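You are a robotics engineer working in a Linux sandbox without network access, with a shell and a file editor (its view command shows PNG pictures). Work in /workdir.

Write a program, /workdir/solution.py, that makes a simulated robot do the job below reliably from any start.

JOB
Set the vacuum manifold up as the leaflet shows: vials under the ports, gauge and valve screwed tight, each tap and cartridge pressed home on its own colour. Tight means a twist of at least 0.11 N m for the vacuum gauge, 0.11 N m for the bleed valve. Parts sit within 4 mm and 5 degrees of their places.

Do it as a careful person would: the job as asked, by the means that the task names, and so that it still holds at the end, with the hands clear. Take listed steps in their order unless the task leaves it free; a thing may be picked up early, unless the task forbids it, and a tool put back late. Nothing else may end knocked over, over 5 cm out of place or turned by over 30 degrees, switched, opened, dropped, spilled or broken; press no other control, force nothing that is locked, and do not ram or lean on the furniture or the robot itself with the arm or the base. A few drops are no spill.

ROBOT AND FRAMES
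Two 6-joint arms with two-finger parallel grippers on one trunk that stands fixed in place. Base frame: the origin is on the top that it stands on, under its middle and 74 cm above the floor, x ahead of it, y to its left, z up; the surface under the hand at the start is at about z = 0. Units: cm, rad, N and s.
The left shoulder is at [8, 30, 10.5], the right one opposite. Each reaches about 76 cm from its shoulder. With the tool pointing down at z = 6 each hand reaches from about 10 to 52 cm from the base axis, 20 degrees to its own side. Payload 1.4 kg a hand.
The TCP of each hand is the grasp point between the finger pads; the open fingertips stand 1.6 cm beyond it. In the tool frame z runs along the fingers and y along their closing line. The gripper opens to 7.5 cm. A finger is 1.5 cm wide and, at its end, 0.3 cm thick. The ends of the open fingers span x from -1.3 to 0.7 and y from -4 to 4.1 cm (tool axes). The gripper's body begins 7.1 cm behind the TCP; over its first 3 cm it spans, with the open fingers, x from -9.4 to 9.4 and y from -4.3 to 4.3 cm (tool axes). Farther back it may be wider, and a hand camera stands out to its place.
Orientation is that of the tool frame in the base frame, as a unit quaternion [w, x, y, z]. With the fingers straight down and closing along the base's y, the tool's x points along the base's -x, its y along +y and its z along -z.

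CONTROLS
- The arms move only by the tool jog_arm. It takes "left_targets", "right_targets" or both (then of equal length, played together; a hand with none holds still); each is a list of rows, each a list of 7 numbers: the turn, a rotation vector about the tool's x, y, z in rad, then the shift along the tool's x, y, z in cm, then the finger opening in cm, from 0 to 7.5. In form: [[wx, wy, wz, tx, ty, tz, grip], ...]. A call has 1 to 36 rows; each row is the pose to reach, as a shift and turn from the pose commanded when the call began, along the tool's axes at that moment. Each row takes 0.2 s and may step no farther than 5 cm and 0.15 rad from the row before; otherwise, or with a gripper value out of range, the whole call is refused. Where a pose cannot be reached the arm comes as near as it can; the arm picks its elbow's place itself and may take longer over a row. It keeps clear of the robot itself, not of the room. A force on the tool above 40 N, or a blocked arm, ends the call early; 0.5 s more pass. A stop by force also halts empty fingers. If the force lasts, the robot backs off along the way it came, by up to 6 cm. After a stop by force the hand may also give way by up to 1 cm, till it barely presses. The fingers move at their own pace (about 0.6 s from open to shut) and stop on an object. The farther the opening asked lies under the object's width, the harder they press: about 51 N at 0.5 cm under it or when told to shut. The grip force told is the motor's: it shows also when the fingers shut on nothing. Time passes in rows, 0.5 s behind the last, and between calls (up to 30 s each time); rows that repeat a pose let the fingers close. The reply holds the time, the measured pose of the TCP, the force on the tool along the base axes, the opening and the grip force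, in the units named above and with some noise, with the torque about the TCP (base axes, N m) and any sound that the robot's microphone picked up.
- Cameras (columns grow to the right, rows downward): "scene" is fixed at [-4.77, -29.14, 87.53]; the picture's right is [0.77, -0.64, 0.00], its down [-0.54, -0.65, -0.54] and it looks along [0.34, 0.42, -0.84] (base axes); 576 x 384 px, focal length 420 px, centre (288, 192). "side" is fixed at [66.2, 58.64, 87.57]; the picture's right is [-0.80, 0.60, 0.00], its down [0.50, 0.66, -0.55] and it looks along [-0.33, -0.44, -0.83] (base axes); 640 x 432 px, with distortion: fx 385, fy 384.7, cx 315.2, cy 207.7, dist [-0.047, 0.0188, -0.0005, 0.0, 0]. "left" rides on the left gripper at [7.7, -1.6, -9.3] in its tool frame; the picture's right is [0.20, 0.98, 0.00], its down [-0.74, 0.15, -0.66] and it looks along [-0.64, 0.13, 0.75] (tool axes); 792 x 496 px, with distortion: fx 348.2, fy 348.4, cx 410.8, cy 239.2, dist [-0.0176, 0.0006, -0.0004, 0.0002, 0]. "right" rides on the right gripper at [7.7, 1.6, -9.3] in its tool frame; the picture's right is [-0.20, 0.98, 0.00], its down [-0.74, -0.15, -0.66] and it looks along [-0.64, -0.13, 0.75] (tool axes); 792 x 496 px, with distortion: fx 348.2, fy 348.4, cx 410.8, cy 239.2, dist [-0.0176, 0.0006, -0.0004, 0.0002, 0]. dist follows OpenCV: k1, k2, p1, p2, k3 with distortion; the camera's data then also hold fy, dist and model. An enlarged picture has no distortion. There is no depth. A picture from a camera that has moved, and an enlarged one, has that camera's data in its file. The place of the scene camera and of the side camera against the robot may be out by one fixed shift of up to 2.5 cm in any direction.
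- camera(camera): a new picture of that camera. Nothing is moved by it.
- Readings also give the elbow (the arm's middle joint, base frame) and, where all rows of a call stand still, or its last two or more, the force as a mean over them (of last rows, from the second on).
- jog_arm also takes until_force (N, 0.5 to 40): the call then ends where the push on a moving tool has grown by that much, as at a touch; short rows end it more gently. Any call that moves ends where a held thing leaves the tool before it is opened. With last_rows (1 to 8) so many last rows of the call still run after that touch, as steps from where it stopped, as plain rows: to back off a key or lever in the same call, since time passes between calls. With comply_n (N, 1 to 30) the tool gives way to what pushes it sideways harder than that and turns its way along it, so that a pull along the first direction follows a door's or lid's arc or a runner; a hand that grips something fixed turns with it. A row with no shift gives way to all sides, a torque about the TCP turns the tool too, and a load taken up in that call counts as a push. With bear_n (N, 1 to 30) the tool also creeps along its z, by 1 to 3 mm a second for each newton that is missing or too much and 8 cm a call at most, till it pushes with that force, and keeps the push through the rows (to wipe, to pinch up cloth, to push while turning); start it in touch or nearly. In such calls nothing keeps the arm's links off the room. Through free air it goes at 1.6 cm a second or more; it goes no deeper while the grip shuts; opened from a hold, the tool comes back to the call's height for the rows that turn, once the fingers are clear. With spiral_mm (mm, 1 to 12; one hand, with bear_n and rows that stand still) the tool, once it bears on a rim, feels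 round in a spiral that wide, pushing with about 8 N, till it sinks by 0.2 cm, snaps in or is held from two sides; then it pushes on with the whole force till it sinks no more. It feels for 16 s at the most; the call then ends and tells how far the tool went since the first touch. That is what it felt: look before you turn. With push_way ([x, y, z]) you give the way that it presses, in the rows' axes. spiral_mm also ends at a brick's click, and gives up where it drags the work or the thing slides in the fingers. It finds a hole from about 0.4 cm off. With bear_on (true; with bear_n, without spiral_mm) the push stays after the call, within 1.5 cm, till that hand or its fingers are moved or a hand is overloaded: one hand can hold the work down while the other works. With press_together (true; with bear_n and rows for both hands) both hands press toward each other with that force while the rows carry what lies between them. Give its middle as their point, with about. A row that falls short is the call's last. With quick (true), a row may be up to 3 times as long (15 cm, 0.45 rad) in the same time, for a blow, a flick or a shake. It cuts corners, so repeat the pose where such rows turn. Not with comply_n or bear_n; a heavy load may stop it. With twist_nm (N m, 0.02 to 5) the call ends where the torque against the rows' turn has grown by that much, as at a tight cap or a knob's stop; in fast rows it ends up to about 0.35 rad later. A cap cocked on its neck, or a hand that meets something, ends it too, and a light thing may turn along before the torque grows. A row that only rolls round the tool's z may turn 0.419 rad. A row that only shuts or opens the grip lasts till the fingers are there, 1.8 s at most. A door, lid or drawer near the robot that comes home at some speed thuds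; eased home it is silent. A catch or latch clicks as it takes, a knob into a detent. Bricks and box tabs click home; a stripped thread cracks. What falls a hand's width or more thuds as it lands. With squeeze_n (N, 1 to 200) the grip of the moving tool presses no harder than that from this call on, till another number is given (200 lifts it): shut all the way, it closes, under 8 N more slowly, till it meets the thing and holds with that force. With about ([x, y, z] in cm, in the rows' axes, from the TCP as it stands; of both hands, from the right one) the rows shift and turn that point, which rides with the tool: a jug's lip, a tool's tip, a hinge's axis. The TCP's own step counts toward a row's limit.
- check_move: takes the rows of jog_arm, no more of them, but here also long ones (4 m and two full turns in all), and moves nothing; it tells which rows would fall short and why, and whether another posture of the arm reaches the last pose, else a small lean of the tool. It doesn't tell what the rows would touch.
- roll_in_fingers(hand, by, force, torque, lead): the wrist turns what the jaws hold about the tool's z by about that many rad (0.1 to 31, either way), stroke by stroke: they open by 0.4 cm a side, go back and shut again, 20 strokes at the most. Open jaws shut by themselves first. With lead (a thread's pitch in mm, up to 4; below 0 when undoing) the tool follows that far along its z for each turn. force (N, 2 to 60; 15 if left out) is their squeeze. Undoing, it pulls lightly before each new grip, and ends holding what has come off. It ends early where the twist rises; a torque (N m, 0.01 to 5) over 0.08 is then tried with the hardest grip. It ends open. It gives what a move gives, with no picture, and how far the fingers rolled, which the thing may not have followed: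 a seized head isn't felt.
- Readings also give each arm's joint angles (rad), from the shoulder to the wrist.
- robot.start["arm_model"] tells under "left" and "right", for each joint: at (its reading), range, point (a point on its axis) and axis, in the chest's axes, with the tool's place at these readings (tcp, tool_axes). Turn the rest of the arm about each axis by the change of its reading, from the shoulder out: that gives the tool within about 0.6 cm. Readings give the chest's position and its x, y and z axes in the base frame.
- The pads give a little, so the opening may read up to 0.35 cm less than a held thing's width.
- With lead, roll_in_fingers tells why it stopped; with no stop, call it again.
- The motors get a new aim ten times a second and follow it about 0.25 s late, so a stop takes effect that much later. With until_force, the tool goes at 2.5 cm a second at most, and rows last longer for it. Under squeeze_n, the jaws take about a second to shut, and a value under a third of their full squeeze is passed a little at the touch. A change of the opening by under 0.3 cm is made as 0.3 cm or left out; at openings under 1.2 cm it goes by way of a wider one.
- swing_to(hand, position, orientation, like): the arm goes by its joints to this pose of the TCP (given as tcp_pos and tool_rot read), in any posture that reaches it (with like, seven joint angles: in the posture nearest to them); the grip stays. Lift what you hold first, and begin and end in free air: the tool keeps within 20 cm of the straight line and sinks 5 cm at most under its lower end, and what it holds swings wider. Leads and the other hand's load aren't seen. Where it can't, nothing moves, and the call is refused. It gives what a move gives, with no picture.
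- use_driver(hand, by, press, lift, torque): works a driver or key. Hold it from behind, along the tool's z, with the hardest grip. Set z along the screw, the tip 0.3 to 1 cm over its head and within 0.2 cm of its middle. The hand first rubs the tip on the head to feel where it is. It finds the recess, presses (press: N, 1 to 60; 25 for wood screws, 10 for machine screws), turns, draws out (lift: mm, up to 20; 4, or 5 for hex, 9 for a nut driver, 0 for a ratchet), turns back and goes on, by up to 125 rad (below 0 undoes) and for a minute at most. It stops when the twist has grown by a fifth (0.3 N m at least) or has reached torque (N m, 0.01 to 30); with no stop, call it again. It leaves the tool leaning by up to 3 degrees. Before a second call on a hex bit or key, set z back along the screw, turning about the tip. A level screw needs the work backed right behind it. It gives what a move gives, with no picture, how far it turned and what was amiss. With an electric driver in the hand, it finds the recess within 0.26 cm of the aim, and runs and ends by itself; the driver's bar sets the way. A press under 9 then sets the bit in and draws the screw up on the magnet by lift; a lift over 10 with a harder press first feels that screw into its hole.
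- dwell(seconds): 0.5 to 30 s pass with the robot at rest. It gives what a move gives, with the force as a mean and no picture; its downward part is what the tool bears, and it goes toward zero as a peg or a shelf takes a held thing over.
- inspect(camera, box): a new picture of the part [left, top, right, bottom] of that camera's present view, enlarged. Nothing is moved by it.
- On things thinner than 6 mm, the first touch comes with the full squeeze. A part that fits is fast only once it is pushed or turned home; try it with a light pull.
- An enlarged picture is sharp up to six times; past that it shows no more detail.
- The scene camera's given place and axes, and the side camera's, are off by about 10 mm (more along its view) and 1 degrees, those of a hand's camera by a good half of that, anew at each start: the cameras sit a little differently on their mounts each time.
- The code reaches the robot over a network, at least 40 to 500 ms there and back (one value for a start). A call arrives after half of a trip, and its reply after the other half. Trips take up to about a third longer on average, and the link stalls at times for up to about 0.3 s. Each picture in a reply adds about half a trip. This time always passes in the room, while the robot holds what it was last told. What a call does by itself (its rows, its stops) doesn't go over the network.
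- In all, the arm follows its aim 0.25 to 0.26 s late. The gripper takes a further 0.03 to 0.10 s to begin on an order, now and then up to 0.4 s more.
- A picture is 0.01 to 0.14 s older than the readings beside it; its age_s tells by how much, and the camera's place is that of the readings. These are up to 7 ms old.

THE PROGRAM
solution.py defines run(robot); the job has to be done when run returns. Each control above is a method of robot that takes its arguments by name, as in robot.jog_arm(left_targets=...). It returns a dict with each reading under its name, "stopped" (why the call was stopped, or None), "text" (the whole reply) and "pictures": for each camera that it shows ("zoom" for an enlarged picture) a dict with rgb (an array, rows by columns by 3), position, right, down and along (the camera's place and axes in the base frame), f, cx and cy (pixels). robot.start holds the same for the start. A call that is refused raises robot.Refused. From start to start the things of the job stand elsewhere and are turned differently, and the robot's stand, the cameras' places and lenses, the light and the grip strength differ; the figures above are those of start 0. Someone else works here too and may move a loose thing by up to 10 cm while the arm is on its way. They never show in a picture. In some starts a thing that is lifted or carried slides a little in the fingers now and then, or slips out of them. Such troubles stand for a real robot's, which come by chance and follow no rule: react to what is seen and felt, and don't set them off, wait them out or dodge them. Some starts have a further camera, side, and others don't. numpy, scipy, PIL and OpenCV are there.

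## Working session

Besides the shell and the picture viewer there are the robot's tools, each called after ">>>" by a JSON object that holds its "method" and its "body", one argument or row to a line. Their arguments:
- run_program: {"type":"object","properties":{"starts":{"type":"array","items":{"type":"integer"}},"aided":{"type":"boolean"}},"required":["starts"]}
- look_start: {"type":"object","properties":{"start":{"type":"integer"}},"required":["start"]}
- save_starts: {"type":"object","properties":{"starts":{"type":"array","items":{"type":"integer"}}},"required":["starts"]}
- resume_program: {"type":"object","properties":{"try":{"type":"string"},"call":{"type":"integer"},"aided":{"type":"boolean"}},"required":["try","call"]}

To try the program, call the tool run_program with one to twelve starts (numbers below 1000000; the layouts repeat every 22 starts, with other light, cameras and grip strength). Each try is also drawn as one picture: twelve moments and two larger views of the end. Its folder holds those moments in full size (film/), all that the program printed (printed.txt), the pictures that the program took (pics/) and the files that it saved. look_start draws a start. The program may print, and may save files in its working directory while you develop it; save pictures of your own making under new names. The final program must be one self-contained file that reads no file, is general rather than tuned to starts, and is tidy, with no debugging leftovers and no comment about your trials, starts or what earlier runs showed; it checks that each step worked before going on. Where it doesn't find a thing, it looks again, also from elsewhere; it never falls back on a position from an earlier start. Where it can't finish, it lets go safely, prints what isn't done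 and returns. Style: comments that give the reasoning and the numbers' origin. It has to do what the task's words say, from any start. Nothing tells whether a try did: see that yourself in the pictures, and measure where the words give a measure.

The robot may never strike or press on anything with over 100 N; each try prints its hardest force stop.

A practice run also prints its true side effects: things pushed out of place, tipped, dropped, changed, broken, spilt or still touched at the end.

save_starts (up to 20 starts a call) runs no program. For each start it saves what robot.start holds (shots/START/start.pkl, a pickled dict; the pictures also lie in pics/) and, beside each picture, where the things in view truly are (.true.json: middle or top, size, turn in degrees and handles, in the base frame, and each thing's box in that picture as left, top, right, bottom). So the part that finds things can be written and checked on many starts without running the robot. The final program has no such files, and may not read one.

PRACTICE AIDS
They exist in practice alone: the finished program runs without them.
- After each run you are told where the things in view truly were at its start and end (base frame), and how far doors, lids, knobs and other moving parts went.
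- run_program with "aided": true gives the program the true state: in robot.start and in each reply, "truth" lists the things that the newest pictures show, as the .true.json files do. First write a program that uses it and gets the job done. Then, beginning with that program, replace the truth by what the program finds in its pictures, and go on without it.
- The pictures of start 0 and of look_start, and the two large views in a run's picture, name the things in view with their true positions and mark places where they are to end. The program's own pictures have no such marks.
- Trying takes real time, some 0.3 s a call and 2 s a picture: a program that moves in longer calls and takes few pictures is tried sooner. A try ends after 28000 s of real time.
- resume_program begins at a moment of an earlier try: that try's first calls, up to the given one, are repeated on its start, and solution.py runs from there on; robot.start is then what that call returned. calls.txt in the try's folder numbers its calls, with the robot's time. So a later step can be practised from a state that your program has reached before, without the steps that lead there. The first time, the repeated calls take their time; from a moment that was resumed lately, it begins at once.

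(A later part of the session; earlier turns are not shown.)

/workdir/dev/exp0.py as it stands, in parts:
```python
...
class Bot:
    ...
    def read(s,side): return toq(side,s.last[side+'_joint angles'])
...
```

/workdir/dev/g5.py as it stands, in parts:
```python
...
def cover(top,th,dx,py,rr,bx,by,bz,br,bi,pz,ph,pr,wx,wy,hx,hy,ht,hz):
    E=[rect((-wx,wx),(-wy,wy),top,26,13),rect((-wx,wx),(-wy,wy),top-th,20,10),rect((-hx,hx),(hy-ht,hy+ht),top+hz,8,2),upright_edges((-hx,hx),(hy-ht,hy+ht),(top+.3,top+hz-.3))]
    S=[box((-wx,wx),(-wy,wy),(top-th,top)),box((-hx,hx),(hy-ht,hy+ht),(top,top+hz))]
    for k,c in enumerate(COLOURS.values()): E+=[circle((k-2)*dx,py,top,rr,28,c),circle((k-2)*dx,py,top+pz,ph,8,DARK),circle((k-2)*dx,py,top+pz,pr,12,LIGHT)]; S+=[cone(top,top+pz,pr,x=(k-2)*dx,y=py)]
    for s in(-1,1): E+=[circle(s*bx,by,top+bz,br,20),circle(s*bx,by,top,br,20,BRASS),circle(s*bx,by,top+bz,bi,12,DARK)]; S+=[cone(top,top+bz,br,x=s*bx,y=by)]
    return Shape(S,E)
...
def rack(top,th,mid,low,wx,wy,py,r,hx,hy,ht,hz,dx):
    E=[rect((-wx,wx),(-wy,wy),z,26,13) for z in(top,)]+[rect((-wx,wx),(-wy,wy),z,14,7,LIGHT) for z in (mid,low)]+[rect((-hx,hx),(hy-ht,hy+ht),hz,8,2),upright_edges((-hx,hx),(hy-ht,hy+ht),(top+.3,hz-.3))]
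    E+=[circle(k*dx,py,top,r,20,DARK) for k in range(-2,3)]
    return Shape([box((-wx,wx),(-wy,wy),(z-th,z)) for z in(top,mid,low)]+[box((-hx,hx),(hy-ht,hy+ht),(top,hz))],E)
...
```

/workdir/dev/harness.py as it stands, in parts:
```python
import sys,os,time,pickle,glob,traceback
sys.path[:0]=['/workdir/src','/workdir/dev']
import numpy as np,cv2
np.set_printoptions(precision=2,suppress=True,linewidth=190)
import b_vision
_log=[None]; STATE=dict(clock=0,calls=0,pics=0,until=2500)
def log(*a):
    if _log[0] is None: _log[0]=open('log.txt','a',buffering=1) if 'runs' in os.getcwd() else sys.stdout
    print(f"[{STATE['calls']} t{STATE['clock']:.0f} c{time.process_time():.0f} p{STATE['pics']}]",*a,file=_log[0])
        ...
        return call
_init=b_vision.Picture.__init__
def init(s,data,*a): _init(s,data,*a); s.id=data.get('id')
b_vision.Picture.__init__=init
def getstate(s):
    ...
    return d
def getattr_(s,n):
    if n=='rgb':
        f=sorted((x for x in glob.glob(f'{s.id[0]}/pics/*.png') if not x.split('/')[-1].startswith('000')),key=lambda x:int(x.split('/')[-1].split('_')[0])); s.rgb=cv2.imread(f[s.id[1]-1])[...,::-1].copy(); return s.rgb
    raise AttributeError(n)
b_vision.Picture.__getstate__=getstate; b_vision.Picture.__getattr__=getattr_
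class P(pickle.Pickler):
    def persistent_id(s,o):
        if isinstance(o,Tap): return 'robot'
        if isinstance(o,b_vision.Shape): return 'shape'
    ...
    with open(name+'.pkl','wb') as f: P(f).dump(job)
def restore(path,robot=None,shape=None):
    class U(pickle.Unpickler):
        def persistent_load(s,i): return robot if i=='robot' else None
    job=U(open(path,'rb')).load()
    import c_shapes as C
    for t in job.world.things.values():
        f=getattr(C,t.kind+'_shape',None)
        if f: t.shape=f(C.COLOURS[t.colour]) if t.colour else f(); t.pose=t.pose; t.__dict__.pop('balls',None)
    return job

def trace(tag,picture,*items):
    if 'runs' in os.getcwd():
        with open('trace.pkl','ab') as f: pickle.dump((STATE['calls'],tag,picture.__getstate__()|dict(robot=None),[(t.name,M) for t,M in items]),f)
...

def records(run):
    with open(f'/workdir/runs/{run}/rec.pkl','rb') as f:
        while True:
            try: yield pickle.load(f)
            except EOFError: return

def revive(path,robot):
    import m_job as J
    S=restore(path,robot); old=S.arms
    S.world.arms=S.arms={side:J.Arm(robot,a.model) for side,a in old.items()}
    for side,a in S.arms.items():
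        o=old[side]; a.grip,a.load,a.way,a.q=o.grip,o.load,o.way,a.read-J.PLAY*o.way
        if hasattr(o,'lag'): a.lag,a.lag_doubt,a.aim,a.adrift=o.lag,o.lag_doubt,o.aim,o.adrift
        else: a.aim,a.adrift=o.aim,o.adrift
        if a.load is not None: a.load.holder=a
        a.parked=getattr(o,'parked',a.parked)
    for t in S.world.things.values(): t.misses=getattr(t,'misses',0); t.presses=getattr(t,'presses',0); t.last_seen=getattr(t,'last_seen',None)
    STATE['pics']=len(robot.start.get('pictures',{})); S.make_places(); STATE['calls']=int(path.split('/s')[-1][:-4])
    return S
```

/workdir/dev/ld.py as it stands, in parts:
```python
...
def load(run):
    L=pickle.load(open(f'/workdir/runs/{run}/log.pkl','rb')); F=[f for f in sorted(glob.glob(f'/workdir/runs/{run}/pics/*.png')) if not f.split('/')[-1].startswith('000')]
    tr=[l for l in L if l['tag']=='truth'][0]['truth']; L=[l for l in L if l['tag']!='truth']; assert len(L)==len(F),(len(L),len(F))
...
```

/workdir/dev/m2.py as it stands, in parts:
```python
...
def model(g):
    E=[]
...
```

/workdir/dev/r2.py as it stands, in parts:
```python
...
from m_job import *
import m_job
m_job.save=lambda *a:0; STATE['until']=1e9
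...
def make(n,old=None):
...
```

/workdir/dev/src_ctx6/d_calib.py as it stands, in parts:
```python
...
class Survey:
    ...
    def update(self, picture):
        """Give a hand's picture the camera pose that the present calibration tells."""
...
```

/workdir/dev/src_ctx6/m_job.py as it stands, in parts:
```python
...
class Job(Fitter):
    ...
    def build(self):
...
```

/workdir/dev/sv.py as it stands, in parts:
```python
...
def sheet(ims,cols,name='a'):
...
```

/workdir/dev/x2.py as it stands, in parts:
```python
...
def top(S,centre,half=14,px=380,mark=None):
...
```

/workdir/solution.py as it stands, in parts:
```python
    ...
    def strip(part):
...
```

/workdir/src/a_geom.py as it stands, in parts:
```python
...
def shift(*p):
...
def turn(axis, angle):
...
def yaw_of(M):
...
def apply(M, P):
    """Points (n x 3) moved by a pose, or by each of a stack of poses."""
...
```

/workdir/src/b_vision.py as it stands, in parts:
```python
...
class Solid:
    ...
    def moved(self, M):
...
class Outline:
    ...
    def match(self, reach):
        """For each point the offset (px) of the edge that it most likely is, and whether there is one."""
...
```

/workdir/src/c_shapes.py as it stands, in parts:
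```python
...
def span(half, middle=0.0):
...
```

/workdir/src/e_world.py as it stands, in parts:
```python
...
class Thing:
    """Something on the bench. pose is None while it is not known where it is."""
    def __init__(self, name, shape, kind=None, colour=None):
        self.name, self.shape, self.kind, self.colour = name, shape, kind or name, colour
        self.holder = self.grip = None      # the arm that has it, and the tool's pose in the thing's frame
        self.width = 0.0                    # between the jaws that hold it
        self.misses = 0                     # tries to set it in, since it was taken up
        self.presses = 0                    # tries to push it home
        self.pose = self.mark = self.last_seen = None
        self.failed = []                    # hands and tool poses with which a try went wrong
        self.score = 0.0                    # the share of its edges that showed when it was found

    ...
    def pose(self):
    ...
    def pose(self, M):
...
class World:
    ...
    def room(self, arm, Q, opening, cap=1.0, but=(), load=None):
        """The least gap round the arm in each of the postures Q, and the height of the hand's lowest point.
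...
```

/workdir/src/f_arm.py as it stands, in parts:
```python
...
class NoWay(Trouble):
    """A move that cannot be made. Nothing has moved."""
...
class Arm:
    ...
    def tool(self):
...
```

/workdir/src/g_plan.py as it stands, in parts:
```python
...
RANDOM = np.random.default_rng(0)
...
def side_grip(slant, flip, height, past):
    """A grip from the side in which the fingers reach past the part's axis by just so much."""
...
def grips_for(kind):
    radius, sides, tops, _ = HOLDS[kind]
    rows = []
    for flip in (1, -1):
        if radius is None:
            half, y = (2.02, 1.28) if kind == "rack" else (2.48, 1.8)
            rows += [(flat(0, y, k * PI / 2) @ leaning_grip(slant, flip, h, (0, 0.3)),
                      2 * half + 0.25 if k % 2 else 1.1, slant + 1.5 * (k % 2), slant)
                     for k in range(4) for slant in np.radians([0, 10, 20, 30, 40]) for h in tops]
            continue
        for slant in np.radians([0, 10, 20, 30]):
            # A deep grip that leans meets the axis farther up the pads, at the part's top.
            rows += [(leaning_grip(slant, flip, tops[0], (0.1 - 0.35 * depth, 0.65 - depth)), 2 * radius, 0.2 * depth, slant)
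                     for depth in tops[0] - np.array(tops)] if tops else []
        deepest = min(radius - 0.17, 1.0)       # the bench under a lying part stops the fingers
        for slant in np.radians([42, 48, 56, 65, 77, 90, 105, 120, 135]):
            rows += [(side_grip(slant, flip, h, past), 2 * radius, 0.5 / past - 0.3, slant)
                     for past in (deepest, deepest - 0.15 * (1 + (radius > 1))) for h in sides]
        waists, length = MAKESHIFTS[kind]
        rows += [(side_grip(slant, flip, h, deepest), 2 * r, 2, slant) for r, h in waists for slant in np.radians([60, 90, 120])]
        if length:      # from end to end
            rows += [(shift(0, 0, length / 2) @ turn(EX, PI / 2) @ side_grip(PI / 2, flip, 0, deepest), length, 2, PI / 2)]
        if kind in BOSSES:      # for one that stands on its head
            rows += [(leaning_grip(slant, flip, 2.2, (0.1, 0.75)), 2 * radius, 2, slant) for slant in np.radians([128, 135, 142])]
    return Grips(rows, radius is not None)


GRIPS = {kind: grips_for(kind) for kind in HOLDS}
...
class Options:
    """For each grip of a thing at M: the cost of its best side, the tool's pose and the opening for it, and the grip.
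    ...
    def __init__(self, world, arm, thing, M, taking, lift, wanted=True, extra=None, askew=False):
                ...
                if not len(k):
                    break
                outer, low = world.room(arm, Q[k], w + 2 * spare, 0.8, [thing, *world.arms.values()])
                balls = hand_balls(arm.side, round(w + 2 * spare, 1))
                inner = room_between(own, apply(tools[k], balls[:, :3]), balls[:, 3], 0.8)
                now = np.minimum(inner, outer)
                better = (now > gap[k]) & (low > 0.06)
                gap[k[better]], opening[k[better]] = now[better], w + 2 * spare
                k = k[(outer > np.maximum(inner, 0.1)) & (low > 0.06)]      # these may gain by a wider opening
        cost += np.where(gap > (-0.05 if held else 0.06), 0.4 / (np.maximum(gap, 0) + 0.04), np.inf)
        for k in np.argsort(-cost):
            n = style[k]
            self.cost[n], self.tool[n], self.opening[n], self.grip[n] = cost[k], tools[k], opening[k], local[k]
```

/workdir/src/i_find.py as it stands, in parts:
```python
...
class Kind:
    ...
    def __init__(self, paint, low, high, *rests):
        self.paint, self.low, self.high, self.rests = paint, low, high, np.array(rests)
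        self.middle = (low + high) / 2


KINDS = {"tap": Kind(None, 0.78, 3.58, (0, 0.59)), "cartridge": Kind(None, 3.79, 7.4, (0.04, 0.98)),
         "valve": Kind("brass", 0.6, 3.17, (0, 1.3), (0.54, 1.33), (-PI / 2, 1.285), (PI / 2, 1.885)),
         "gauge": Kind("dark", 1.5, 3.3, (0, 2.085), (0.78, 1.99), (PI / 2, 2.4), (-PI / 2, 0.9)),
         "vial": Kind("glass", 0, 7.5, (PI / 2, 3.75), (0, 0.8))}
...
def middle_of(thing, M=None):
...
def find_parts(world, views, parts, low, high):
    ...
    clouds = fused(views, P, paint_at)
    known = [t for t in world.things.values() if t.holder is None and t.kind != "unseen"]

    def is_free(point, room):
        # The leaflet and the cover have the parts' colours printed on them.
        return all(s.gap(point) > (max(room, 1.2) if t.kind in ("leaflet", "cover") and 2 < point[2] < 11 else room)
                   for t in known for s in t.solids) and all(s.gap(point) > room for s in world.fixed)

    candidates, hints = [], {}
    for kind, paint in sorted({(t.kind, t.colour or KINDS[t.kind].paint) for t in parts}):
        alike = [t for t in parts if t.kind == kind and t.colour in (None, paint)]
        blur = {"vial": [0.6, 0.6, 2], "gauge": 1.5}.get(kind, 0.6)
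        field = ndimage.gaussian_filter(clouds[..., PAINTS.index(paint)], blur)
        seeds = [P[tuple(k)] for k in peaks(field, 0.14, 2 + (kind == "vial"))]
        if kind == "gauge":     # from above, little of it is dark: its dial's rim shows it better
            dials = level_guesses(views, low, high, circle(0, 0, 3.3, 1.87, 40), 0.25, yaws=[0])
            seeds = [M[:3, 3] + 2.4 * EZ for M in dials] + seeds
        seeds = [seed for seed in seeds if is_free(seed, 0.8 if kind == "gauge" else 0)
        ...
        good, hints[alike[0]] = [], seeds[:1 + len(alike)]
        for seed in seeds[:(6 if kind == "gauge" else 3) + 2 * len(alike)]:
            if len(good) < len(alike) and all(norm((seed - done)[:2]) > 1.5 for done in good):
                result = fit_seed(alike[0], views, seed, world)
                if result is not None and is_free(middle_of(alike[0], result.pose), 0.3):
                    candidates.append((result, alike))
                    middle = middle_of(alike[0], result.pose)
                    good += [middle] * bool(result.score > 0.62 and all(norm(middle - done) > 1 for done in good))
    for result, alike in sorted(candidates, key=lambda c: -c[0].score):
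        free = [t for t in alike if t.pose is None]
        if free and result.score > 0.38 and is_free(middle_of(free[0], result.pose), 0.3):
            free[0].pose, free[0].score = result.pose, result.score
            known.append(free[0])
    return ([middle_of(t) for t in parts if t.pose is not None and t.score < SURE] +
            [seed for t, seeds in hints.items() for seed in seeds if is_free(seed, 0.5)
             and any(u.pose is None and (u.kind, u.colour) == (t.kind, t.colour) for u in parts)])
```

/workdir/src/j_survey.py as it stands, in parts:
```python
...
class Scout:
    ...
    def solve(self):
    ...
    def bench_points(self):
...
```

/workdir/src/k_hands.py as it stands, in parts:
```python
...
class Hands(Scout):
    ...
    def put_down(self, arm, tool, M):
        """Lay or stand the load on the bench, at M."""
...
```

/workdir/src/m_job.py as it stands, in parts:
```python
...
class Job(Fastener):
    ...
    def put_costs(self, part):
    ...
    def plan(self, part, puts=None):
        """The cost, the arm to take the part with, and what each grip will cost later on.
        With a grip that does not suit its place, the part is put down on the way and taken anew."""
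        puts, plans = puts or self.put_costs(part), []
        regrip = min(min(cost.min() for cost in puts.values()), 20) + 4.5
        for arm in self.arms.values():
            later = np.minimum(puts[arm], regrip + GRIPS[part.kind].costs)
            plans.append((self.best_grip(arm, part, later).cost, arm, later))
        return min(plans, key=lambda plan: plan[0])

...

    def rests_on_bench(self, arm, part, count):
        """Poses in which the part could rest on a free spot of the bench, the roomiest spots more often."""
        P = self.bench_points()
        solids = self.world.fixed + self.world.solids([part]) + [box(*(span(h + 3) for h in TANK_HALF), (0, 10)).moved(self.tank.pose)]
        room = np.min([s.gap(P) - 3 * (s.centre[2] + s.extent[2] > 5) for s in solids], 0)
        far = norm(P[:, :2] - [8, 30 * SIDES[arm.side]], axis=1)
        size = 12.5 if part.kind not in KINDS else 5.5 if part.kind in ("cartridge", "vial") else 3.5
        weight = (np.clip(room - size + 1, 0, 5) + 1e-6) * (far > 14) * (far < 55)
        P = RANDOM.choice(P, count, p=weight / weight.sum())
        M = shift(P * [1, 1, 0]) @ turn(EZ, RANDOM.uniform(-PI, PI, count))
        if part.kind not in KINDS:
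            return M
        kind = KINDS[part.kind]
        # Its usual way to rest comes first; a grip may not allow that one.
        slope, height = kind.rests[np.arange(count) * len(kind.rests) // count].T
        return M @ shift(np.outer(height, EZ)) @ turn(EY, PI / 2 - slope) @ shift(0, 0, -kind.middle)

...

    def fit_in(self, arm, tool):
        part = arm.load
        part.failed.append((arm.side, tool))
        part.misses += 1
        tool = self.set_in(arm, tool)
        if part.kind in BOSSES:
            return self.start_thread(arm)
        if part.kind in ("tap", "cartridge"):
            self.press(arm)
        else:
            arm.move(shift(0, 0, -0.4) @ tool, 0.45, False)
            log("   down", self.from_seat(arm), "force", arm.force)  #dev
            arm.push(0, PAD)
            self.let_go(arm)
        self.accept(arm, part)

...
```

```bash
cd /workdir; python - <<'E'
p='src/i_find.py'; s=open(p).read()
s=s.replace('''    candidates, hints = [], {}
''','''    def assign(least):
        for result, alike in sorted(candidates, key=lambda c: -c[0].score):
            free = [t for t in alike if t.pose is None]
            if free and result.score > least and is_free(middle_of(free[0], result.pose), 0.3):
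                free[0].pose, free[0].score = result.pose, result.score
                known.append(free[0])

    candidates, hints = [], {}
''')
a=s.index("    for result, alike in sorted(candidates, key=lambda c: -c[0].score):\n        free = [t for t in alike if t.pose is None]\n        if free and result.score > 0.38"); b=s.index("    return ([middle_of(t) for t in parts")
s=s[:a]+'''        if kind == "cartridge":     # these come first, as a tap would fit their coloured halves too
            assign(0.45)
    assign(0.38)
'''+s[b:]
open(p,'w').write(s)
E
cd dev; for n in 0 1 2 3 4 5 6 7 8 9 10 12; do cp /tmp/new$n.pkl /tmp/found$n.pkl; done
(for n in 0 1 2 3 4 5; do python r2.py $n > /tmp/r2_$n.txt 2>&1; done &) ; for n in 6 7 8 9 10 12; do python r2.py $n > /tmp/r2_$n.txt 2>&1; done; sleep 10; for n in 0 1 2 3 4 5 6 7 8 9 10 12; do echo "== $n: $(grep -c '\] stage' /tmp/r2_$n.txt) stages; $(tail -1 /tmp/r2_$n.txt | cut -c1-200)"; grep "TROUBLE" /tmp/r2_$n.txt | cut -d']' -f2 | sort | uniq -c | cut -c1-120; done
```

```text
== 0: 11 stages; [331 t559 c34 p95] END ['valve', 'red tap', 'yellow tap', 'green tap', 'blue tap', 'purple tap', 'red cartridge', 'yellow cartridge', 'green cartridge', 'blue cartridge', 'purple cartridge']
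     34  TROUBLE not found
      1  TROUBLE the blue tap is not where it was seen
      1  TROUBLE the green tap is not where it was seen
      1  TROUBLE the purple tap is not where it was seen
      1  TROUBLE the red tap is not where it was seen
      1  TROUBLE the yellow tap is not where it was seen
== 1: 1 stages; [243 t414 c14 p71] END ['red tap', 'yellow tap', 'green tap', 'blue tap', 'purple tap', 'red cartridge', 'yellow cartridge', 'green cartridge', 'blue cartridge', 'purple cartridge']
     35  TROUBLE not found
      1  TROUBLE the blue tap is not where it was seen
      1  TROUBLE the green tap is not where it was seen
      1  TROUBLE the purple tap is not where it was seen
      1  TROUBLE the red tap is not where it was seen
      1  TROUBLE the yellow tap is not where it was seen
== 2: 1 stages; [222 t428 c14 p67] END ['red tap', 'yellow tap', 'green tap', 'blue tap', 'purple tap', 'red cartridge', 'yellow cartridge', 'green cartridge', 'blue cartridge', 'purple cartridge']
     35  TROUBLE not found
      1  TROUBLE the blue tap is not where it was seen
      1  TROUBLE the green tap is not where it was seen
      1  TROUBLE the purple tap is not where it was seen
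      1  TROUBLE the red tap is not where it was seen
      1  TROUBLE the yellow tap is not where it was seen
== 3: 2 stages; [228 t430 c16 p70] END ['red tap', 'yellow tap', 'green tap', 'blue tap', 'purple tap', 'red cartridge', 'yellow cartridge', 'green cartridge', 'blue cartridge', 'purple cartridge']
     35  TROUBLE not found
      1  TROUBLE the blue tap is not where it was seen
      1  TROUBLE the green tap is not where it was seen
      1  TROUBLE the purple tap is not where it was seen
      1  TROUBLE the red tap is not where it was seen
      1  TROUBLE the yellow tap is not where it was seen
== 4: 0 stages; [206 t373 c14 p64] END ['red tap', 'yellow tap', 'green tap', 'blue tap', 'purple tap', 'red cartridge', 'yellow cartridge', 'green cartridge', 'blue cartridge', 'purple cartridge']
     35  TROUBLE not found
      1  TROUBLE the blue tap is not where it was seen
      1  TROUBLE the green tap is not where it was seen
      1  TROUBLE the purple tap is not where it was seen
      1  TROUBLE the red tap is not where it was seen
      1  TROUBLE the yellow tap is not where it was seen
== 5: 1 stages; [150 t258 c9 p47]    close on [-0.02 -0.02 -0.07] [-0.02 -0.02 -0.07]
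== 6: 1 stages; [224 t397 c13 p69] END ['red tap', 'yellow tap', 'green tap', 'blue tap', 'purple tap', 'red cartridge', 'yellow cartridge', 'green cartridge', 'blue cartridge', 'purple cartridge']
     35  TROUBLE not found
      1  TROUBLE the blue tap is not where it was seen
      1  TROUBLE the green tap is not where it was seen
      1  TROUBLE the purple tap is not where it was seen
      1  TROUBLE the red tap is not where it was seen
      1  TROUBLE the yellow tap is not where it was seen
== 7: 1 stages; [225 t394 c14 p69] END ['red tap', 'yellow tap', 'green tap', 'blue tap', 'purple tap', 'red cartridge', 'yellow cartridge', 'green cartridge', 'blue cartridge', 'purple cartridge']
     35  TROUBLE not found
      1  TROUBLE the blue tap is not where it was seen
      1  TROUBLE the green tap is not where it was seen
      1  TROUBLE the purple tap is not where it was seen
      1  TROUBLE the red tap is not where it was seen
      1  TROUBLE the yellow tap is not where it was seen
== 8: 1 stages; [224 t407 c13 p69] END ['red tap', 'yellow tap', 'green tap', 'blue tap', 'purple tap', 'red cartridge', 'yellow cartridge', 'green cartridge', 'blue cartridge', 'purple cartridge']
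     35  TROUBLE not found
      1  TROUBLE the blue tap is not where it was seen
      1  TROUBLE the green tap is not where it was seen
      1  TROUBLE the purple tap is not where it was seen
      1  TROUBLE the red tap is not where it was seen
      1  TROUBLE the yellow tap is not where it was seen
== 9: 1 stages; [227 t406 c15 p71] END ['red tap', 'yellow tap', 'green tap', 'blue tap', 'purple tap', 'red cartridge', 'yellow cartridge', 'green cartridge', 'blue cartridge', 'purple cartridge']
     35  TROUBLE not found
      1  TROUBLE the blue tap is not where it was seen
      1  TROUBLE the green tap is not where it was seen
      1  TROUBLE the purple tap is not where it was seen
      1  TROUBLE the red tap is not where it was seen
      1  TROUBLE the yellow tap is not where it was seen
== 10: 1 stages; [227 t399 c20 p69] END ['red tap', 'yellow tap', 'green tap', 'blue tap', 'purple tap', 'red cartridge', 'yellow cartridge', 'green cartridge', 'blue cartridge', 'purple cartridge']
     35  TROUBLE not found
      1  TROUBLE the blue tap is not where it was seen
      1  TROUBLE the green tap is not where it was seen
      1  TROUBLE the purple tap is not where it was seen
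      1  TROUBLE the red tap is not where it was seen
      1  TROUBLE the yellow tap is not where it was seen
== 12: 1 stages; [218 t419 c20 p67] END ['red tap', 'yellow tap', 'green tap', 'blue tap', 'purple tap', 'red cartridge', 'yellow cartridge', 'green cartridge', 'blue cartridge', 'purple cartridge']
     35  TROUBLE not found
      1  TROUBLE the blue tap is not where it was seen
      1  TROUBLE the green tap is not where it was seen
      1  TROUBLE the purple tap is not where it was seen
      1  TROUBLE the red tap is not where it was seen
      1  TROUBLE the yellow tap is not where it was seen
```

```bash
cd /workdir/dev; sed -i 's/^import m_job$/import m_job,k_hands; k_hands.paint_on=lambda *a:1/' r2.py
cat > all2.sh <<'E'
#!/bin/bash
L="${@:-0 1 2 3 4 5 6 7 8 9 10 12}"
echo $L | tr ' ' '\n' | xargs -P2 -I{} sh -c 'python r2.py {} > /tmp/r2_{}.txt 2>&1'
for n in $L; do echo "== $n: $(grep -c '\] stage' /tmp/r2_$n.txt) stages; $(tail -1 /tmp/r2_$n.txt | cut -c1-150)"; grep "TROUBLE" /tmp/r2_$n.txt | cut -d']' -f2 | sort | uniq -c | sort -rn | head -4 | cut -c1-120; done
E
chmod +x all2.sh; ./all2.sh
```

```text
== 0: 30 stages; [664 t1115 c65 p179] END ['valve', 'green tap', 'blue tap', 'purple tap', 'green cartridge', 'blue cartridge', 'purple cartridge']
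== 1: 5 stages; [520 t879 c25 p158] END []
== 2: 3 stages; [474 t852 c25 p148] END []
== 3: 6 stages; [507 t894 c28 p157] END []
== 4: 2 stages; [430 t721 c21 p137] END ['red cartridge']
     31  TROUBLE not found
      1  TROUBLE no grip on the red cartridge
== 5: 5 stages; [508 t869 c21 p158] END []
== 6: 5 stages; [504 t898 c28 p156] END []
== 7: 8 stages; [545 t907 c31 p165] END []
== 8: 5 stages; [501 t848 c24 p156] END []
== 9: 2 stages; [441 t747 c25 p141] END ['yellow cartridge']
     31  TROUBLE not found
      1  TROUBLE no grip on the yellow cartridge
== 10: 6 stages; [518 t891 c36 p159] END []
== 12: 3 stages; [468 t837 c30 p148] END []
```

```bash
cd /workdir/dev; grep -v "measure\|offset\|close on\|opening\|in hand\|paint\|post\|peck" /tmp/r2_0.txt | cut -c1-140 | sed -n 14,60p; cat > x3.py <<'E'
from x2 import *
ims=[]
for n,name in [a.split(':') for a in sys.argv[1:]]:
    n=int(n); S=make(n); t=S.world.things[name]; c=middle_of(t); ims.append(top(S,c,12,px=330,mark=f'{n} {name} {c.round(1)}'))
sheet(ims,3)
E
rm -f ../v/*.png; python x3.py "0:valve" "0:green tap" "4:red cartridge" "9:yellow cartridge" "0:gauge" "0:purple tap"
```

```text
[68 t115 c18 p23] take vial 3 left slant 30 width 1.6 open 3.4 askew 0 score 0.9 100 moved [0. 0. 0.] at [17.65 -7.55  3.76]
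[83 t137 c19 p27]    down [ 0.02  0.01 -0.44] force [-0.4  0.2  0.7]
[87 t140 c19 p29] SET vial 3
[87 t140 c19 p29] PLAN vial 4 3.0
[91 t149 c19 p30] take vial 4 left slant 42 width 1.6 open 3.4 askew 0 score 0.9 100 moved [0. 0. 0.] at [ 36.29 -22.31   3.82]
[104 t170 c20 p34]    down [ 0.  -0.  -0.4] force [-0.4  0.2  0.7]
[108 t172 c20 p36] SET vial 4
[108 t172 c20 p36] PLAN vial 5 6.8
[110 t176 c20 p37] take vial 5 right slant 65 width 1.6 open 3.4 askew 0 score 0.9 100 moved [0. 0. 0.] at [ 63.21 -12.36   3.91]
[115 t182 c21 p38] stage vial 5 23 cost 3.4 [ 21.5  -11.42   3.75]
[121 t198 c21 p39] PLAN vial 5 1.8
[124 t209 c21 p40] take vial 5 left slant 30 width 1.6 open 3.4 askew 0 score 0.9 100 moved [0. 0. 0.] at [ 21.5  -11.42   3.75]
[137 t229 c22 p44]    down [ 0.01  0.   -0.41] force [-0.4  0.2  0.7]
[141 t232 c22 p46] SET vial 5
[141 t232 c22 p46] PLAN cover 3.4
[143 t236 c22 p47] take cover left slant 10 width 1.1 open 2.3 askew 0 score 0.9 100 moved [0. 0. 0.] at [25.81 43.31  4.  ]
[160 t264 c23 p52]    down [ 0.06  0.05 -0.33] force [-0.4  0.2  0.7]
[164 t267 c23 p54] SET cover
[164 t267 c23 p54] PLAN gauge 3.6
[166 t270 c23 p55] take gauge right slant 42 width 4.17 open 5.0 askew 0 score 0.9 100 moved [0. 0. 0.] at [35.29 -9.68  1.93]
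[181 t297 c23 p60]    turned 0.2 [-0.01  0.   -1.08] [-1.2 -0.3 -0.3]
[183 t300 c23 p60]    strokes left 3.12 0.0
[186 t313 c24 p60] SET gauge
[186 t313 c24 p60] PLAN valve 6.8
[188 t319 c24 p61] take valve left slant 105 width 2.64 open 4.4 askew 0 score 0.9 100 moved [0. 0. 0.] at [43.53 31.89  1.21]
[193 t325 c25 p62] stage valve 61 cost 30.9 [41.5  33.58  1.3 ]
[198 t333 c25 p63] PLAN valve 6.8
[201 t336 c25 p64] take valve left slant 65 width 2.64 open 4.4 askew 0 score 0.9 100 moved [0. 0. 0.] at [41.5  33.58  1.3 ]
[206 t343 c25 p65] stage valve 61 cost 30.9 [44.   36.08  1.3 ]
[211 t354 c25 p66] PLAN valve 6.8
[214 t358 c26 p67] take valve left slant 48 width 2.64 open 4.4 askew 0 score 0.9 100 moved [0. 0. 0.] at [44.   36.08  1.3 ]
[219 t364 c26 p68] stage valve 61 cost 30.9 [44.   33.58  1.3 ]
[224 t374 c26 p69] PLAN valve 6.8
[227 t378 c26 p70] take valve left slant 48 width 2.64 open 4.4 askew 0 score 0.9 100 moved [0. 0. 0.] at [44.   33.58  1.3 ]
[232 t384 c27 p71] stage valve 61 cost 30.9 [44.   38.58  1.3 ]
[237 t395 c27 p72] PLAN valve 6.8
[240 t399 c27 p73] take valve left slant 48 width 2.64 open 4.4 askew 0 score 0.9 100 moved [0. 0. 0.] at [44.   38.58  1.3 ]
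[245 t405 c28 p74] stage valve 61 cost 30.9 [44.   43.58  1.3 ]
[250 t413 c28 p75] PLAN valve 6.8
[253 t417 c28 p76] take valve left slant 48 width 2.64 open 4.4 askew 0 score 0.9 100 moved [0. 0. 0.] at [44.   43.58  1.3 ]
[258 t423 c29 p77] stage valve 61 cost 30.9 [41.5  43.58  1.3 ]
[263 t432 c29 p78] PLAN valve 6.8
[266 t436 c29 p79] take valve left slant 48 width 2.64 open 4.4 askew 0 score 0.9 100 moved [0. 0. 0.] at [41.5  43.58  1.3 ]
[271 t442 c29 p80] stage valve 61 cost 30.9 [36.5  43.58  1.3 ]
[276 t450 c30 p81] PLAN valve 6.8
[279 t453 c30 p82] take valve left slant 48 width 2.64 open 4.4 askew 0 score 0.9 100 moved [0. 0. 0.] at [36.5  43.58  1.3 ]
[284 t459 c30 p83] stage valve 61 cost 30.9 [34.   48.58  1.3 ]
```

View /workdir/v/a.png

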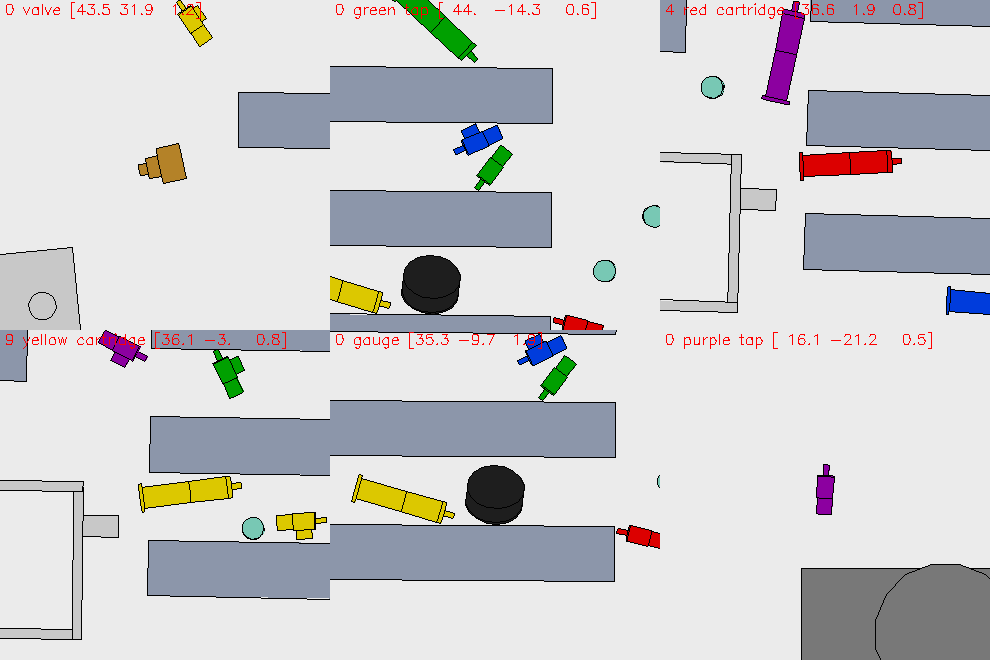

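```bash
cd /workdir/dev; cat > x4.py <<'E'
from x2 import *
n,name=int(sys.argv[1]),sys.argv[2]
S=make(n); t=S.world.things[name]; G=GRIPS[t.kind]
print('gap along', [round(float(min(s.gap(apply(t.pose,EZ*z)) for s in S.holders.solids)),2) for z in (0,1,4,7.2)])
def test(tag):
    for arm in S.arms.values():
        for askew in (False,True):
            o=Options(S.world,arm,t,t.pose,True,4,True,None,askew); k=o.cost.argmin()
            print(tag,arm.side,askew,np.isfinite(o.cost).sum(),round(o.cost[k],1),G.widths[k],round(np.degrees(G.slants[k])),G.poses[k][2,3].round(1),o.tool[k][:3,2],o.tool[k][2,1].round(2))
test('all')
S.tank.pose=None; test('no tank')
E
python x4.py 4 "red cartridge"; python x4.py 9 "yellow cartridge"
cat > x5.py <<'E'
from x2 import *
S=make(0); S.rack.pose=S.places[S.rack].pose; S.cover.pose=S.places[S.cover].pose
for t in S.vials+S.fittings[:1]: t.pose=S.places[t].pose
t=S.fittings[1]; G=GRIPS['valve']; print(S.places[t].pose[:3,3],yaw_of(S.tank.pose))
for arm,c in S.put_costs(t).items(): print(arm.side,[(round(np.degrees(G.slants[k])),int(k>=len(c)/2),round(float(c[k]),1)) for k in np.flatnonzero(np.isfinite(c))])
E
python x5.py
```

```text
gap along [0.94, 1.02, 1.26, 1.53]
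all left False 0 inf 1.6 42 3.4 [ 0.21 -0.72 -0.66] 0.26
all left True 0 inf 1.6 42 3.4 [ 0.17 -0.73 -0.66] -0.26
all right False 0 inf 1.6 42 3.4 [0. 0. 0.] 0.0
all right True 0 inf 1.6 42 3.4 [0. 0. 0.] 0.0
no tank left False 1 5.2 1.6 65 6.1 [ 0.26 -0.39 -0.88] 0.26
no tank left True 0 inf 1.6 42 3.4 [ 0.17 -0.73 -0.66] -0.26
no tank right False 0 inf 1.6 42 3.4 [0. 0. 0.] 0.0
no tank right True 0 inf 1.6 42 3.4 [0. 0. 0.] 0.0
gap along [0.88, 1.01, 1.43, 1.91]
all left False 0 inf 1.6 42 3.4 [ 0.26 -0.71 -0.66] 0.26
all left True 0 inf 1.6 42 3.4 [ 0.22 -0.72 -0.66] -0.26
all right False 0 inf 1.6 42 3.4 [0. 0. 0.] 0.0
all right True 0 inf 1.6 42 3.4 [0. 0. 0.] 0.0
no tank left False 4 2.8 1.6 42 6.4 [ 0.09 -0.73 -0.68] 0.0
no tank left True 4 4.8 1.6 56 6.2 [ 0.03 -0.54 -0.84] 0.0
no tank right False 0 inf 1.6 42 3.4 [0. 0. 0.] 0.0
no tank right True 0 inf 1.6 42 3.4 [0. 0. 0.] 0.0
[18.17 25.68 11.66] 1.7823987092784366
left [(10, 1, 2.2), (10, 1, 2.0), (20, 1, 1.4), (20, 1, 1.5), (30, 1, 1.5), (30, 1, 1.9)]
right []
```

```bash
cd /workdir/dev; cat > x6.py <<'E'
from x2 import *
n,name=int(sys.argv[1]),sys.argv[2]
S=make(n); t=S.world.things[name]; M=t.pose; level=np.arctan2(M[2,1],M[2,0]); R=np.random.default_rng(1)
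for w,hs in((1.6,(4,6.7)),(.4,(-.1,.1))):
  N=2500
  par=np.c_[R.uniform(.7,2.4,N),R.choice([1,-1],N),R.uniform(*hs,N),R.uniform(.25,.63,N),R.uniform(-.45,.45,N)]
  local=np.array([turn(EZ,level+p[4])@side_grip(*p[:4]) for p in par]); tools=M@local
  for arm in S.arms.values():
    Q,reach=arm.model.solve(tools,2); ok=reach>.07
    res={}
    for nm,but in(('holders',[u for u in S.world.things.values() if u is not S.holders]),('rest',[S.holders,t])):
        res[nm],low=S.world.room(arm,Q,w+.5,.8,but+list(S.arms.values()))
    g=np.where(ok&(low>.06),np.minimum(res['holders'],res['rest']),-9)
    for k in np.argsort(-g)[:3]: print(w,arm.side,'slant',np.degrees(par[k,0]).round(),par[k,1:],'holders',res['holders'][k].round(2),'rest',res['rest'][k].round(2))
E
python x6.py 4 "red cartridge"; python x6.py 9 "yellow cartridge"
```

```text
1.6 left slant 82.0 [ 1.    6.36  0.26 -0.19] holders 0.11 rest 0.48
1.6 left slant 103.0 [ 1.    6.45  0.37 -0.36] holders 0.1 rest 0.29
1.6 left slant 91.0 [ 1.    6.43  0.33 -0.27] holders 0.1 rest 0.24
1.6 right slant 117.0 [-1.    6.11  0.28 -0.28] holders 0.09 rest 0.41
1.6 right slant 120.0 [-1.    6.55  0.43 -0.3 ] holders 0.08 rest 0.51
1.6 right slant 125.0 [-1.    6.01  0.36 -0.35] holders 0.07 rest 0.8
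0.4 left slant 87.0 [ 1.    0.03  0.3  -0.44] holders 0.2 rest 0.36
0.4 left slant 91.0 [ 1.    0.03  0.26 -0.44] holders 0.2 rest 0.8
0.4 left slant 85.0 [ 1.    0.01  0.28 -0.22] holders 0.2 rest 0.33
0.4 right slant 103.0 [-1.    0.1   0.27 -0.44] holders 0.2 rest 0.8
0.4 right slant 85.0 [-1.    0.02  0.32 -0.42] holders 0.19 rest 0.8
0.4 right slant 87.0 [-1.    0.04  0.27 -0.31] holders 0.19 rest 0.8
1.6 left slant 74.0 [ 1.    6.43  0.29 -0.11] holders 0.25 rest 0.22
1.6 left slant 71.0 [ 1.    6.47  0.49 -0.01] holders 0.06 rest 0.03
1.6 left slant 72.0 [ 1.    6.14  0.44 -0.02] holders 0.02 rest 0.1
1.6 right slant 120.0 [-1.    6.55  0.43 -0.3 ] holders 0.39 rest 0.38
1.6 right slant 117.0 [-1.    6.11  0.28 -0.28] holders 0.37 rest 0.3
1.6 right slant 112.0 [-1.    4.96  0.25 -0.23] holders 0.19 rest 0.21
0.4 left slant 80.0 [ 1.   -0.08  0.27  0.01] holders -0.33 rest -0.3
0.4 left slant 80.0 [ 1.   -0.08  0.34  0.01] holders -0.37 rest -0.33
0.4 left slant 79.0 [ 1.   -0.07  0.26  0.  ] holders -0.3 rest -0.44
0.4 right slant 82.0 [-1.   -0.09  0.49  0.  ] holders -0.27 rest -0.23
0.4 right slant 81.0 [-1.   -0.02  0.33 -0.16] holders 0.09 rest -0.28
0.4 right slant 81.0 [-1.   -0.02  0.32 -0.19] holders 0.1 rest -0.28
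```

```bash
cd /workdir; python - <<'E'
p='src/m_job.py'; s=open(p).read()
a=s.index("    def rests_on_bench("); b=s.index("    def fit_in(")
s=s[:a]+'''    def free_spots(self, arm, part, count):
        """Random level poses on the bench that have room for the part, the roomiest more often."""
        P = self.bench_points()
        tank = box(*(span(half + 3) for half in TANK_HALF), (0, TANK_TOP)).moved(self.tank.pose)
        solids = self.world.fixed + self.world.solids([part]) + [tank]
        room = np.min([s.gap(P) - 3 * (s.centre[2] + s.extent[2] > 5) for s in solids], 0)
        far = norm(P[:, :2] - [8, 30 * SIDES[arm.side]], axis=1)
        size = 12.5 if part.kind not in KINDS else 5.5 if part.kind in ("cartridge", "vial") else 3.5
        weight = (np.clip(room - size + 1, 0, 5) + 1e-6) * (far > 14) * (far < 55)
        return shift(RANDOM.choice(P, count, p=weight / weight.sum()) * [1, 1, 0]) @ turn(EZ, RANDOM.uniform(-PI, PI, count))

    def stage(self, arm):
        """Put the load down where one of the hands can take it in a better grip."""
        part, found = arm.load, []
        puts = self.put_costs(part)
        if all(np.isinf(cost).all() for cost in puts.values()):
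            puts = {each: GRIPS[part.kind].costs for each in puts}
        # Its safest way to rest comes first. The others are for when the grip, or the next one, does not allow that.
        for rest in KINDS[part.kind].poses if part.kind in KINDS else [np.eye(4)]:
            most = len(found) + 30
            for M in self.free_spots(arm, part, 250) @ rest:
                if sum(f[0] < 30 for f in found) >= 8 or len(found) >= most:
                    break
                down = Options(self.world, arm, part, M, False, 3)
                if np.isfinite(down.cost[0]):
                    again = min((Options(self.world, each, part, M, True, 4, np.isfinite(cost)).cost + cost).min()
                                for each, cost in puts.items())
                    found.append((down.cost[0] + min(again, 30) + 0.02 * norm(M[:3, 3] - arm.tool[:3, 3]), down.tool[0], M))
            if sum(f[0] < 30 for f in found) >= 2:
                break
        if not found:
            raise NoWay(f"there is no spot to put the {part.name} down")
        cost, tool, M = min(found, key=lambda f: f[0])
        log("stage", part.name, len(found), "cost", round(cost, 1), middle_of(part, M), "slope", round(M[2, 2], 2))  #dev
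        self.put_down(arm, tool, M)

'''+s[b:]
open(p,'w').write(s)

p='src/i_find.py'; s=open(p).read()
s=s.replace('''        self.middle = (low + high) / 2
''','''        self.middle = (low + high) / 2
        self.poses = [shift(0, 0, height) @ turn(EY, PI / 2 - slope) @ shift(0, 0, -self.middle) for slope, height in rests]
''')
open(p,'w').write(s)

p='src/g_plan.py'; s=open(p).read()
s=s.replace('''        rows += [(side_grip(slant, flip, h, deepest), 2 * r, 2, slant) for r, h in waists for slant in np.radians([60, 90, 120])]
''','''        rows += [(side_grip(slant, flip, h, past), 2 * r, 1.2 + 0.5 / past, slant)
                 for r, h in waists for slant in np.radians([60, 75, 90, 105, 120]) for past in (deepest, 0.3)]
''')
s=s.replace('''        cost += np.where(gap > (-0.05 if held else 0.06), 0.4 / (np.maximum(gap, 0) + 0.04), np.inf)
''','''        # If nothing else is left, a finger may graze something: the arm is soft, and a light part gives way.
        cost += np.where(gap > (-0.05 if held else -0.12 if askew else 0.06),
                         0.4 / (np.maximum(gap, 0) + 0.04) - 60 * np.minimum(gap, 0), np.inf)
''')
s=s.replace("k = k[(outer > np.maximum(inner, 0.1)) & (low > 0.06)]      # these","k = k[(outer > inner) & (low > 0.06)]       # these")
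open(p,'w').write(s)
E
cd dev; ./all2.sh 0 4 9 7; grep "stage\|PLAN" /tmp/r2_0.txt | cut -c1-100 | sed -n 9,60p
```

```text
== 0: 13 stages; [620 t1080 c49 p186] END []
== 4: 3 stages; [468 t801 c25 p148] END []
== 9: 4 stages; [492 t847 c28 p155] END []
== 7: 7 stages; [531 t923 c30 p162] END []
[142 t229 c21 p46] PLAN cover 3.4
[167 t268 c21 p54] PLAN gauge 3.6
[197 t332 c22 p62] PLAN valve 6.7
[205 t343 c23 p64] stage valve 30 cost 9.5 [ 11.5  -13.92   1.3 ] slope 0.0
[211 t360 c23 p65] PLAN valve 6.7
[220 t379 c23 p67] stage valve 10 cost 8.3 [ 16.5  -13.92   1.3 ] slope 0.0
[226 t393 c23 p68] PLAN valve 6.7
[234 t413 c24 p70] stage valve 48 cost 4.7 [31.5  51.08  1.33] slope 0.51
[240 t427 c24 p71] PLAN valve 2.5
[266 t473 c25 p79] PLAN red tap 2.6
[289 t507 c27 p87] PLAN yellow tap 7.1
[296 t519 c27 p89] stage yellow tap 8 cost 5.0 [46.5  53.58  0.59] slope 0.0
[301 t531 c28 p90] PLAN yellow tap 3.6
[325 t570 c29 p98] PLAN purple tap 7.1
[332 t583 c30 p100] stage purple tap 30 cost 9.8 [ 31.5  -23.92   0.59] slope 0.0
[337 t591 c30 p101] PLAN purple tap 7.1
[345 t602 c31 p103] stage purple tap 30 cost 6.7 [ 21.5  -13.92   0.59] slope 0.0
[350 t610 c32 p104] PLAN purple tap 5.7
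[375 t656 c33 p112] PLAN blue tap 9.5
[382 t665 c33 p114] stage blue tap 21 cost 6.2 [ 24.   -16.42   0.59] slope 0.0
[388 t679 c34 p115] PLAN blue tap 5.0
[413 t718 c34 p123] PLAN green tap 7.9
[420 t730 c35 p125] stage green tap 9 cost 6.5 [ 21.5  -13.92   0.59] slope 0.0
[426 t745 c35 p126] PLAN green tap 5.2
[448 t777 c36 p134] PLAN yellow cartridge 2.8
[470 t810 c38 p142] PLAN green cartridge 7.1
[477 t821 c38 p144] stage green cartridge 11 cost 6.4 [ 41.5  -31.42   0.98] slope 0.04
[482 t833 c39 p145] PLAN green cartridge 5.2
[507 t873 c40 p153] PLAN purple cartridge 7.4
[515 t891 c41 p155] stage purple cartridge 10 cost 6.7 [34.   43.58  0.98] slope 0.04
[520 t901 c41 p156] PLAN purple cartridge 5.1
[543 t940 c43 p164] PLAN blue cartridge 7.4
[551 t957 c43 p166] stage blue cartridge 10 cost 4.3 [ 21.5  -13.92   0.98] slope 0.04
[556 t968 c44 p167] PLAN blue cartridge 3.0
[580 t1003 c46 p175] PLAN red cartridge 8.8
[588 t1019 c48 p177] stage red cartridge 8 cost 3.6 [36.5  43.58  0.98] slope 0.04
[593 t1028 c48 p178] PLAN red cartridge 2.1
```

```bash
cd /workdir; python - <<'E'
p='src/m_job.py'; s=open(p).read()
s=s.replace('''            most = len(found) + 30
            for M in self.free_spots(arm, part, 250) @ rest:
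                if sum(f[0] < 30 for f in found) >= 8 or len(found) >= most:
                    break
''','''            first = len(found)
            for M in self.free_spots(arm, part, 250) @ rest:
                if sum(f[0] < 30 for f in found[first:]) >= 8 or len(found) >= first + 30:
                    break
''')
s=s.replace("            if sum(f[0] < 30 for f in found) >= 2:\n","            if any(f[0] < 7 for f in found):\n")
s=s.replace("        self.put_down(arm, tool, M)\n","        self.put_down(arm, tool, M)\n        part.regrips += 1\n")
s=s.replace("for cost in puts.values()), 20) + 4.5\n","for cost in puts.values()), 20) + 4.5 + 3 * part.regrips\n")
open(p,'w').write(s)
p='src/e_world.py'; s=open(p).read()
s=s.replace("        self.presses = 0                    # tries to push it home\n","        self.presses = self.regrips = 0     # tries to push it home; times that it was put down on the way\n")
open(p,'w').write(s)
p='dev/harness.py'; s=open(p).read()
s=s.replace("t.presses=getattr(t,'presses',0);","t.presses=getattr(t,'presses',0); t.regrips=getattr(t,'regrips',0);")
open(p,'w').write(s)
E
cat > dev/build.py <<'E'
"""build.py [dev]: join src/*.py into solution.py. dev keeps the logging and inlines its helpers."""
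import sys,glob,re,ast
dev='dev' in sys.argv[1:]
HEAD=open('/workdir/src/head.txt').read()
out=[]
for f in sorted(glob.glob('/workdir/src/?_*.py')):
    L=[l for l in open(f).read().split('\n') if not (l.endswith('#dev') and (not dev or re.match(r'(from \w+ )?import ',l)))]
    out.append('\n'.join(L).strip('\n'))
text=HEAD+'\n\n\n'.join(out)+'\n'
if dev:
    h=open('/workdir/dev/harness.py').read()
    h=h[:h.index('def restore')]+h[h.index('def trace'):h.index('def records')]
    h=h.replace("sys.path[:0]=['/workdir/src','/workdir/dev']\n",'').replace('import b_vision\n','').replace('b_vision.','')
    h=h[:h.index('def getattr_')]+'Picture.__getstate__=getstate\n'+h[h.index('class P(pickle'):]
    h=re.sub(r'\bP\(','Saver(',h).replace('def init(','def picture_init(').replace('__init__=init','__init__=picture_init')
    text+='\n'+h+'''
import types
_m=types.ModuleType('m_job'); _m.__dict__.update(globals()); sys.modules['m_job']=_m
for _c in list(globals().values()):
    if isinstance(_c,type) and _c.__module__==Thing.__module__ and _c is not Thing: _c.__module__='m_job'
Thing.__module__='m_job'
'''
names=[n.name for n in ast.parse(text).body if isinstance(n,(ast.FunctionDef,ast.ClassDef))]
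print('twice:',{n for n in names if names.count(n)>1},'lines',text.count('\n'))
open('/workdir/solution.py','w').write(text)
E
cat > src/head.txt <<'E'
"""Sets the vacuum manifold up as its leaflet shows: rack, vials, cover, gauge and valve, taps, cartridges.

The arms' readings are some degrees off, so the program first calibrates both arms and their cameras on the things
on the bench, and finds each part by fitting its shape to the edges in those pictures. Each part is then looked at
again before it is gripped, lined up over its place with both hands' cameras, set in, fastened and checked.
Units: cm, rad, N.
"""
E
cd dev; python build.py dev; cat > t1.py <<'E'
import sys,pickle,os,importlib.util,numpy as np
os.chdir('/tmp')
ns={'__name__':'xyz'}; exec(compile(open('/workdir/solution.py').read(),'solution.py','exec'),ns)
class R:
    class Refused(Exception): pass
    start=pickle.load(open('/workdir/shots/0/start.pkl','rb'))
j=ns['Job'](ns['Tap'](R())); ns['save'](j,'/tmp/tst'); print('ok')
E
python t1.py; python -c "
from harness import *
import m_job
print(restore('/tmp/tst.pkl').tank.shape)"; python -m pyflakes ../solution.py 2>&1 | head; ./all2.sh 0 1
```

```text
twice: set() lines 3120
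ok
<b_vision.Shape object at 0x7fe66bb14490>
python3.13: No module named pyflakes
== 0: 10 stages; [578 t995 c47 p175] END []
== 1: 5 stages; [514 t859 c28 p158] END []
```

```bash
cd /workdir
free -m; mkdir -p old; cp solution.py old/b014.py
```

```text
               total        used        free      shared  buff/cache   available
Mem:            3984         340        3243          13         628        3643
Swap:              0           0           0
```

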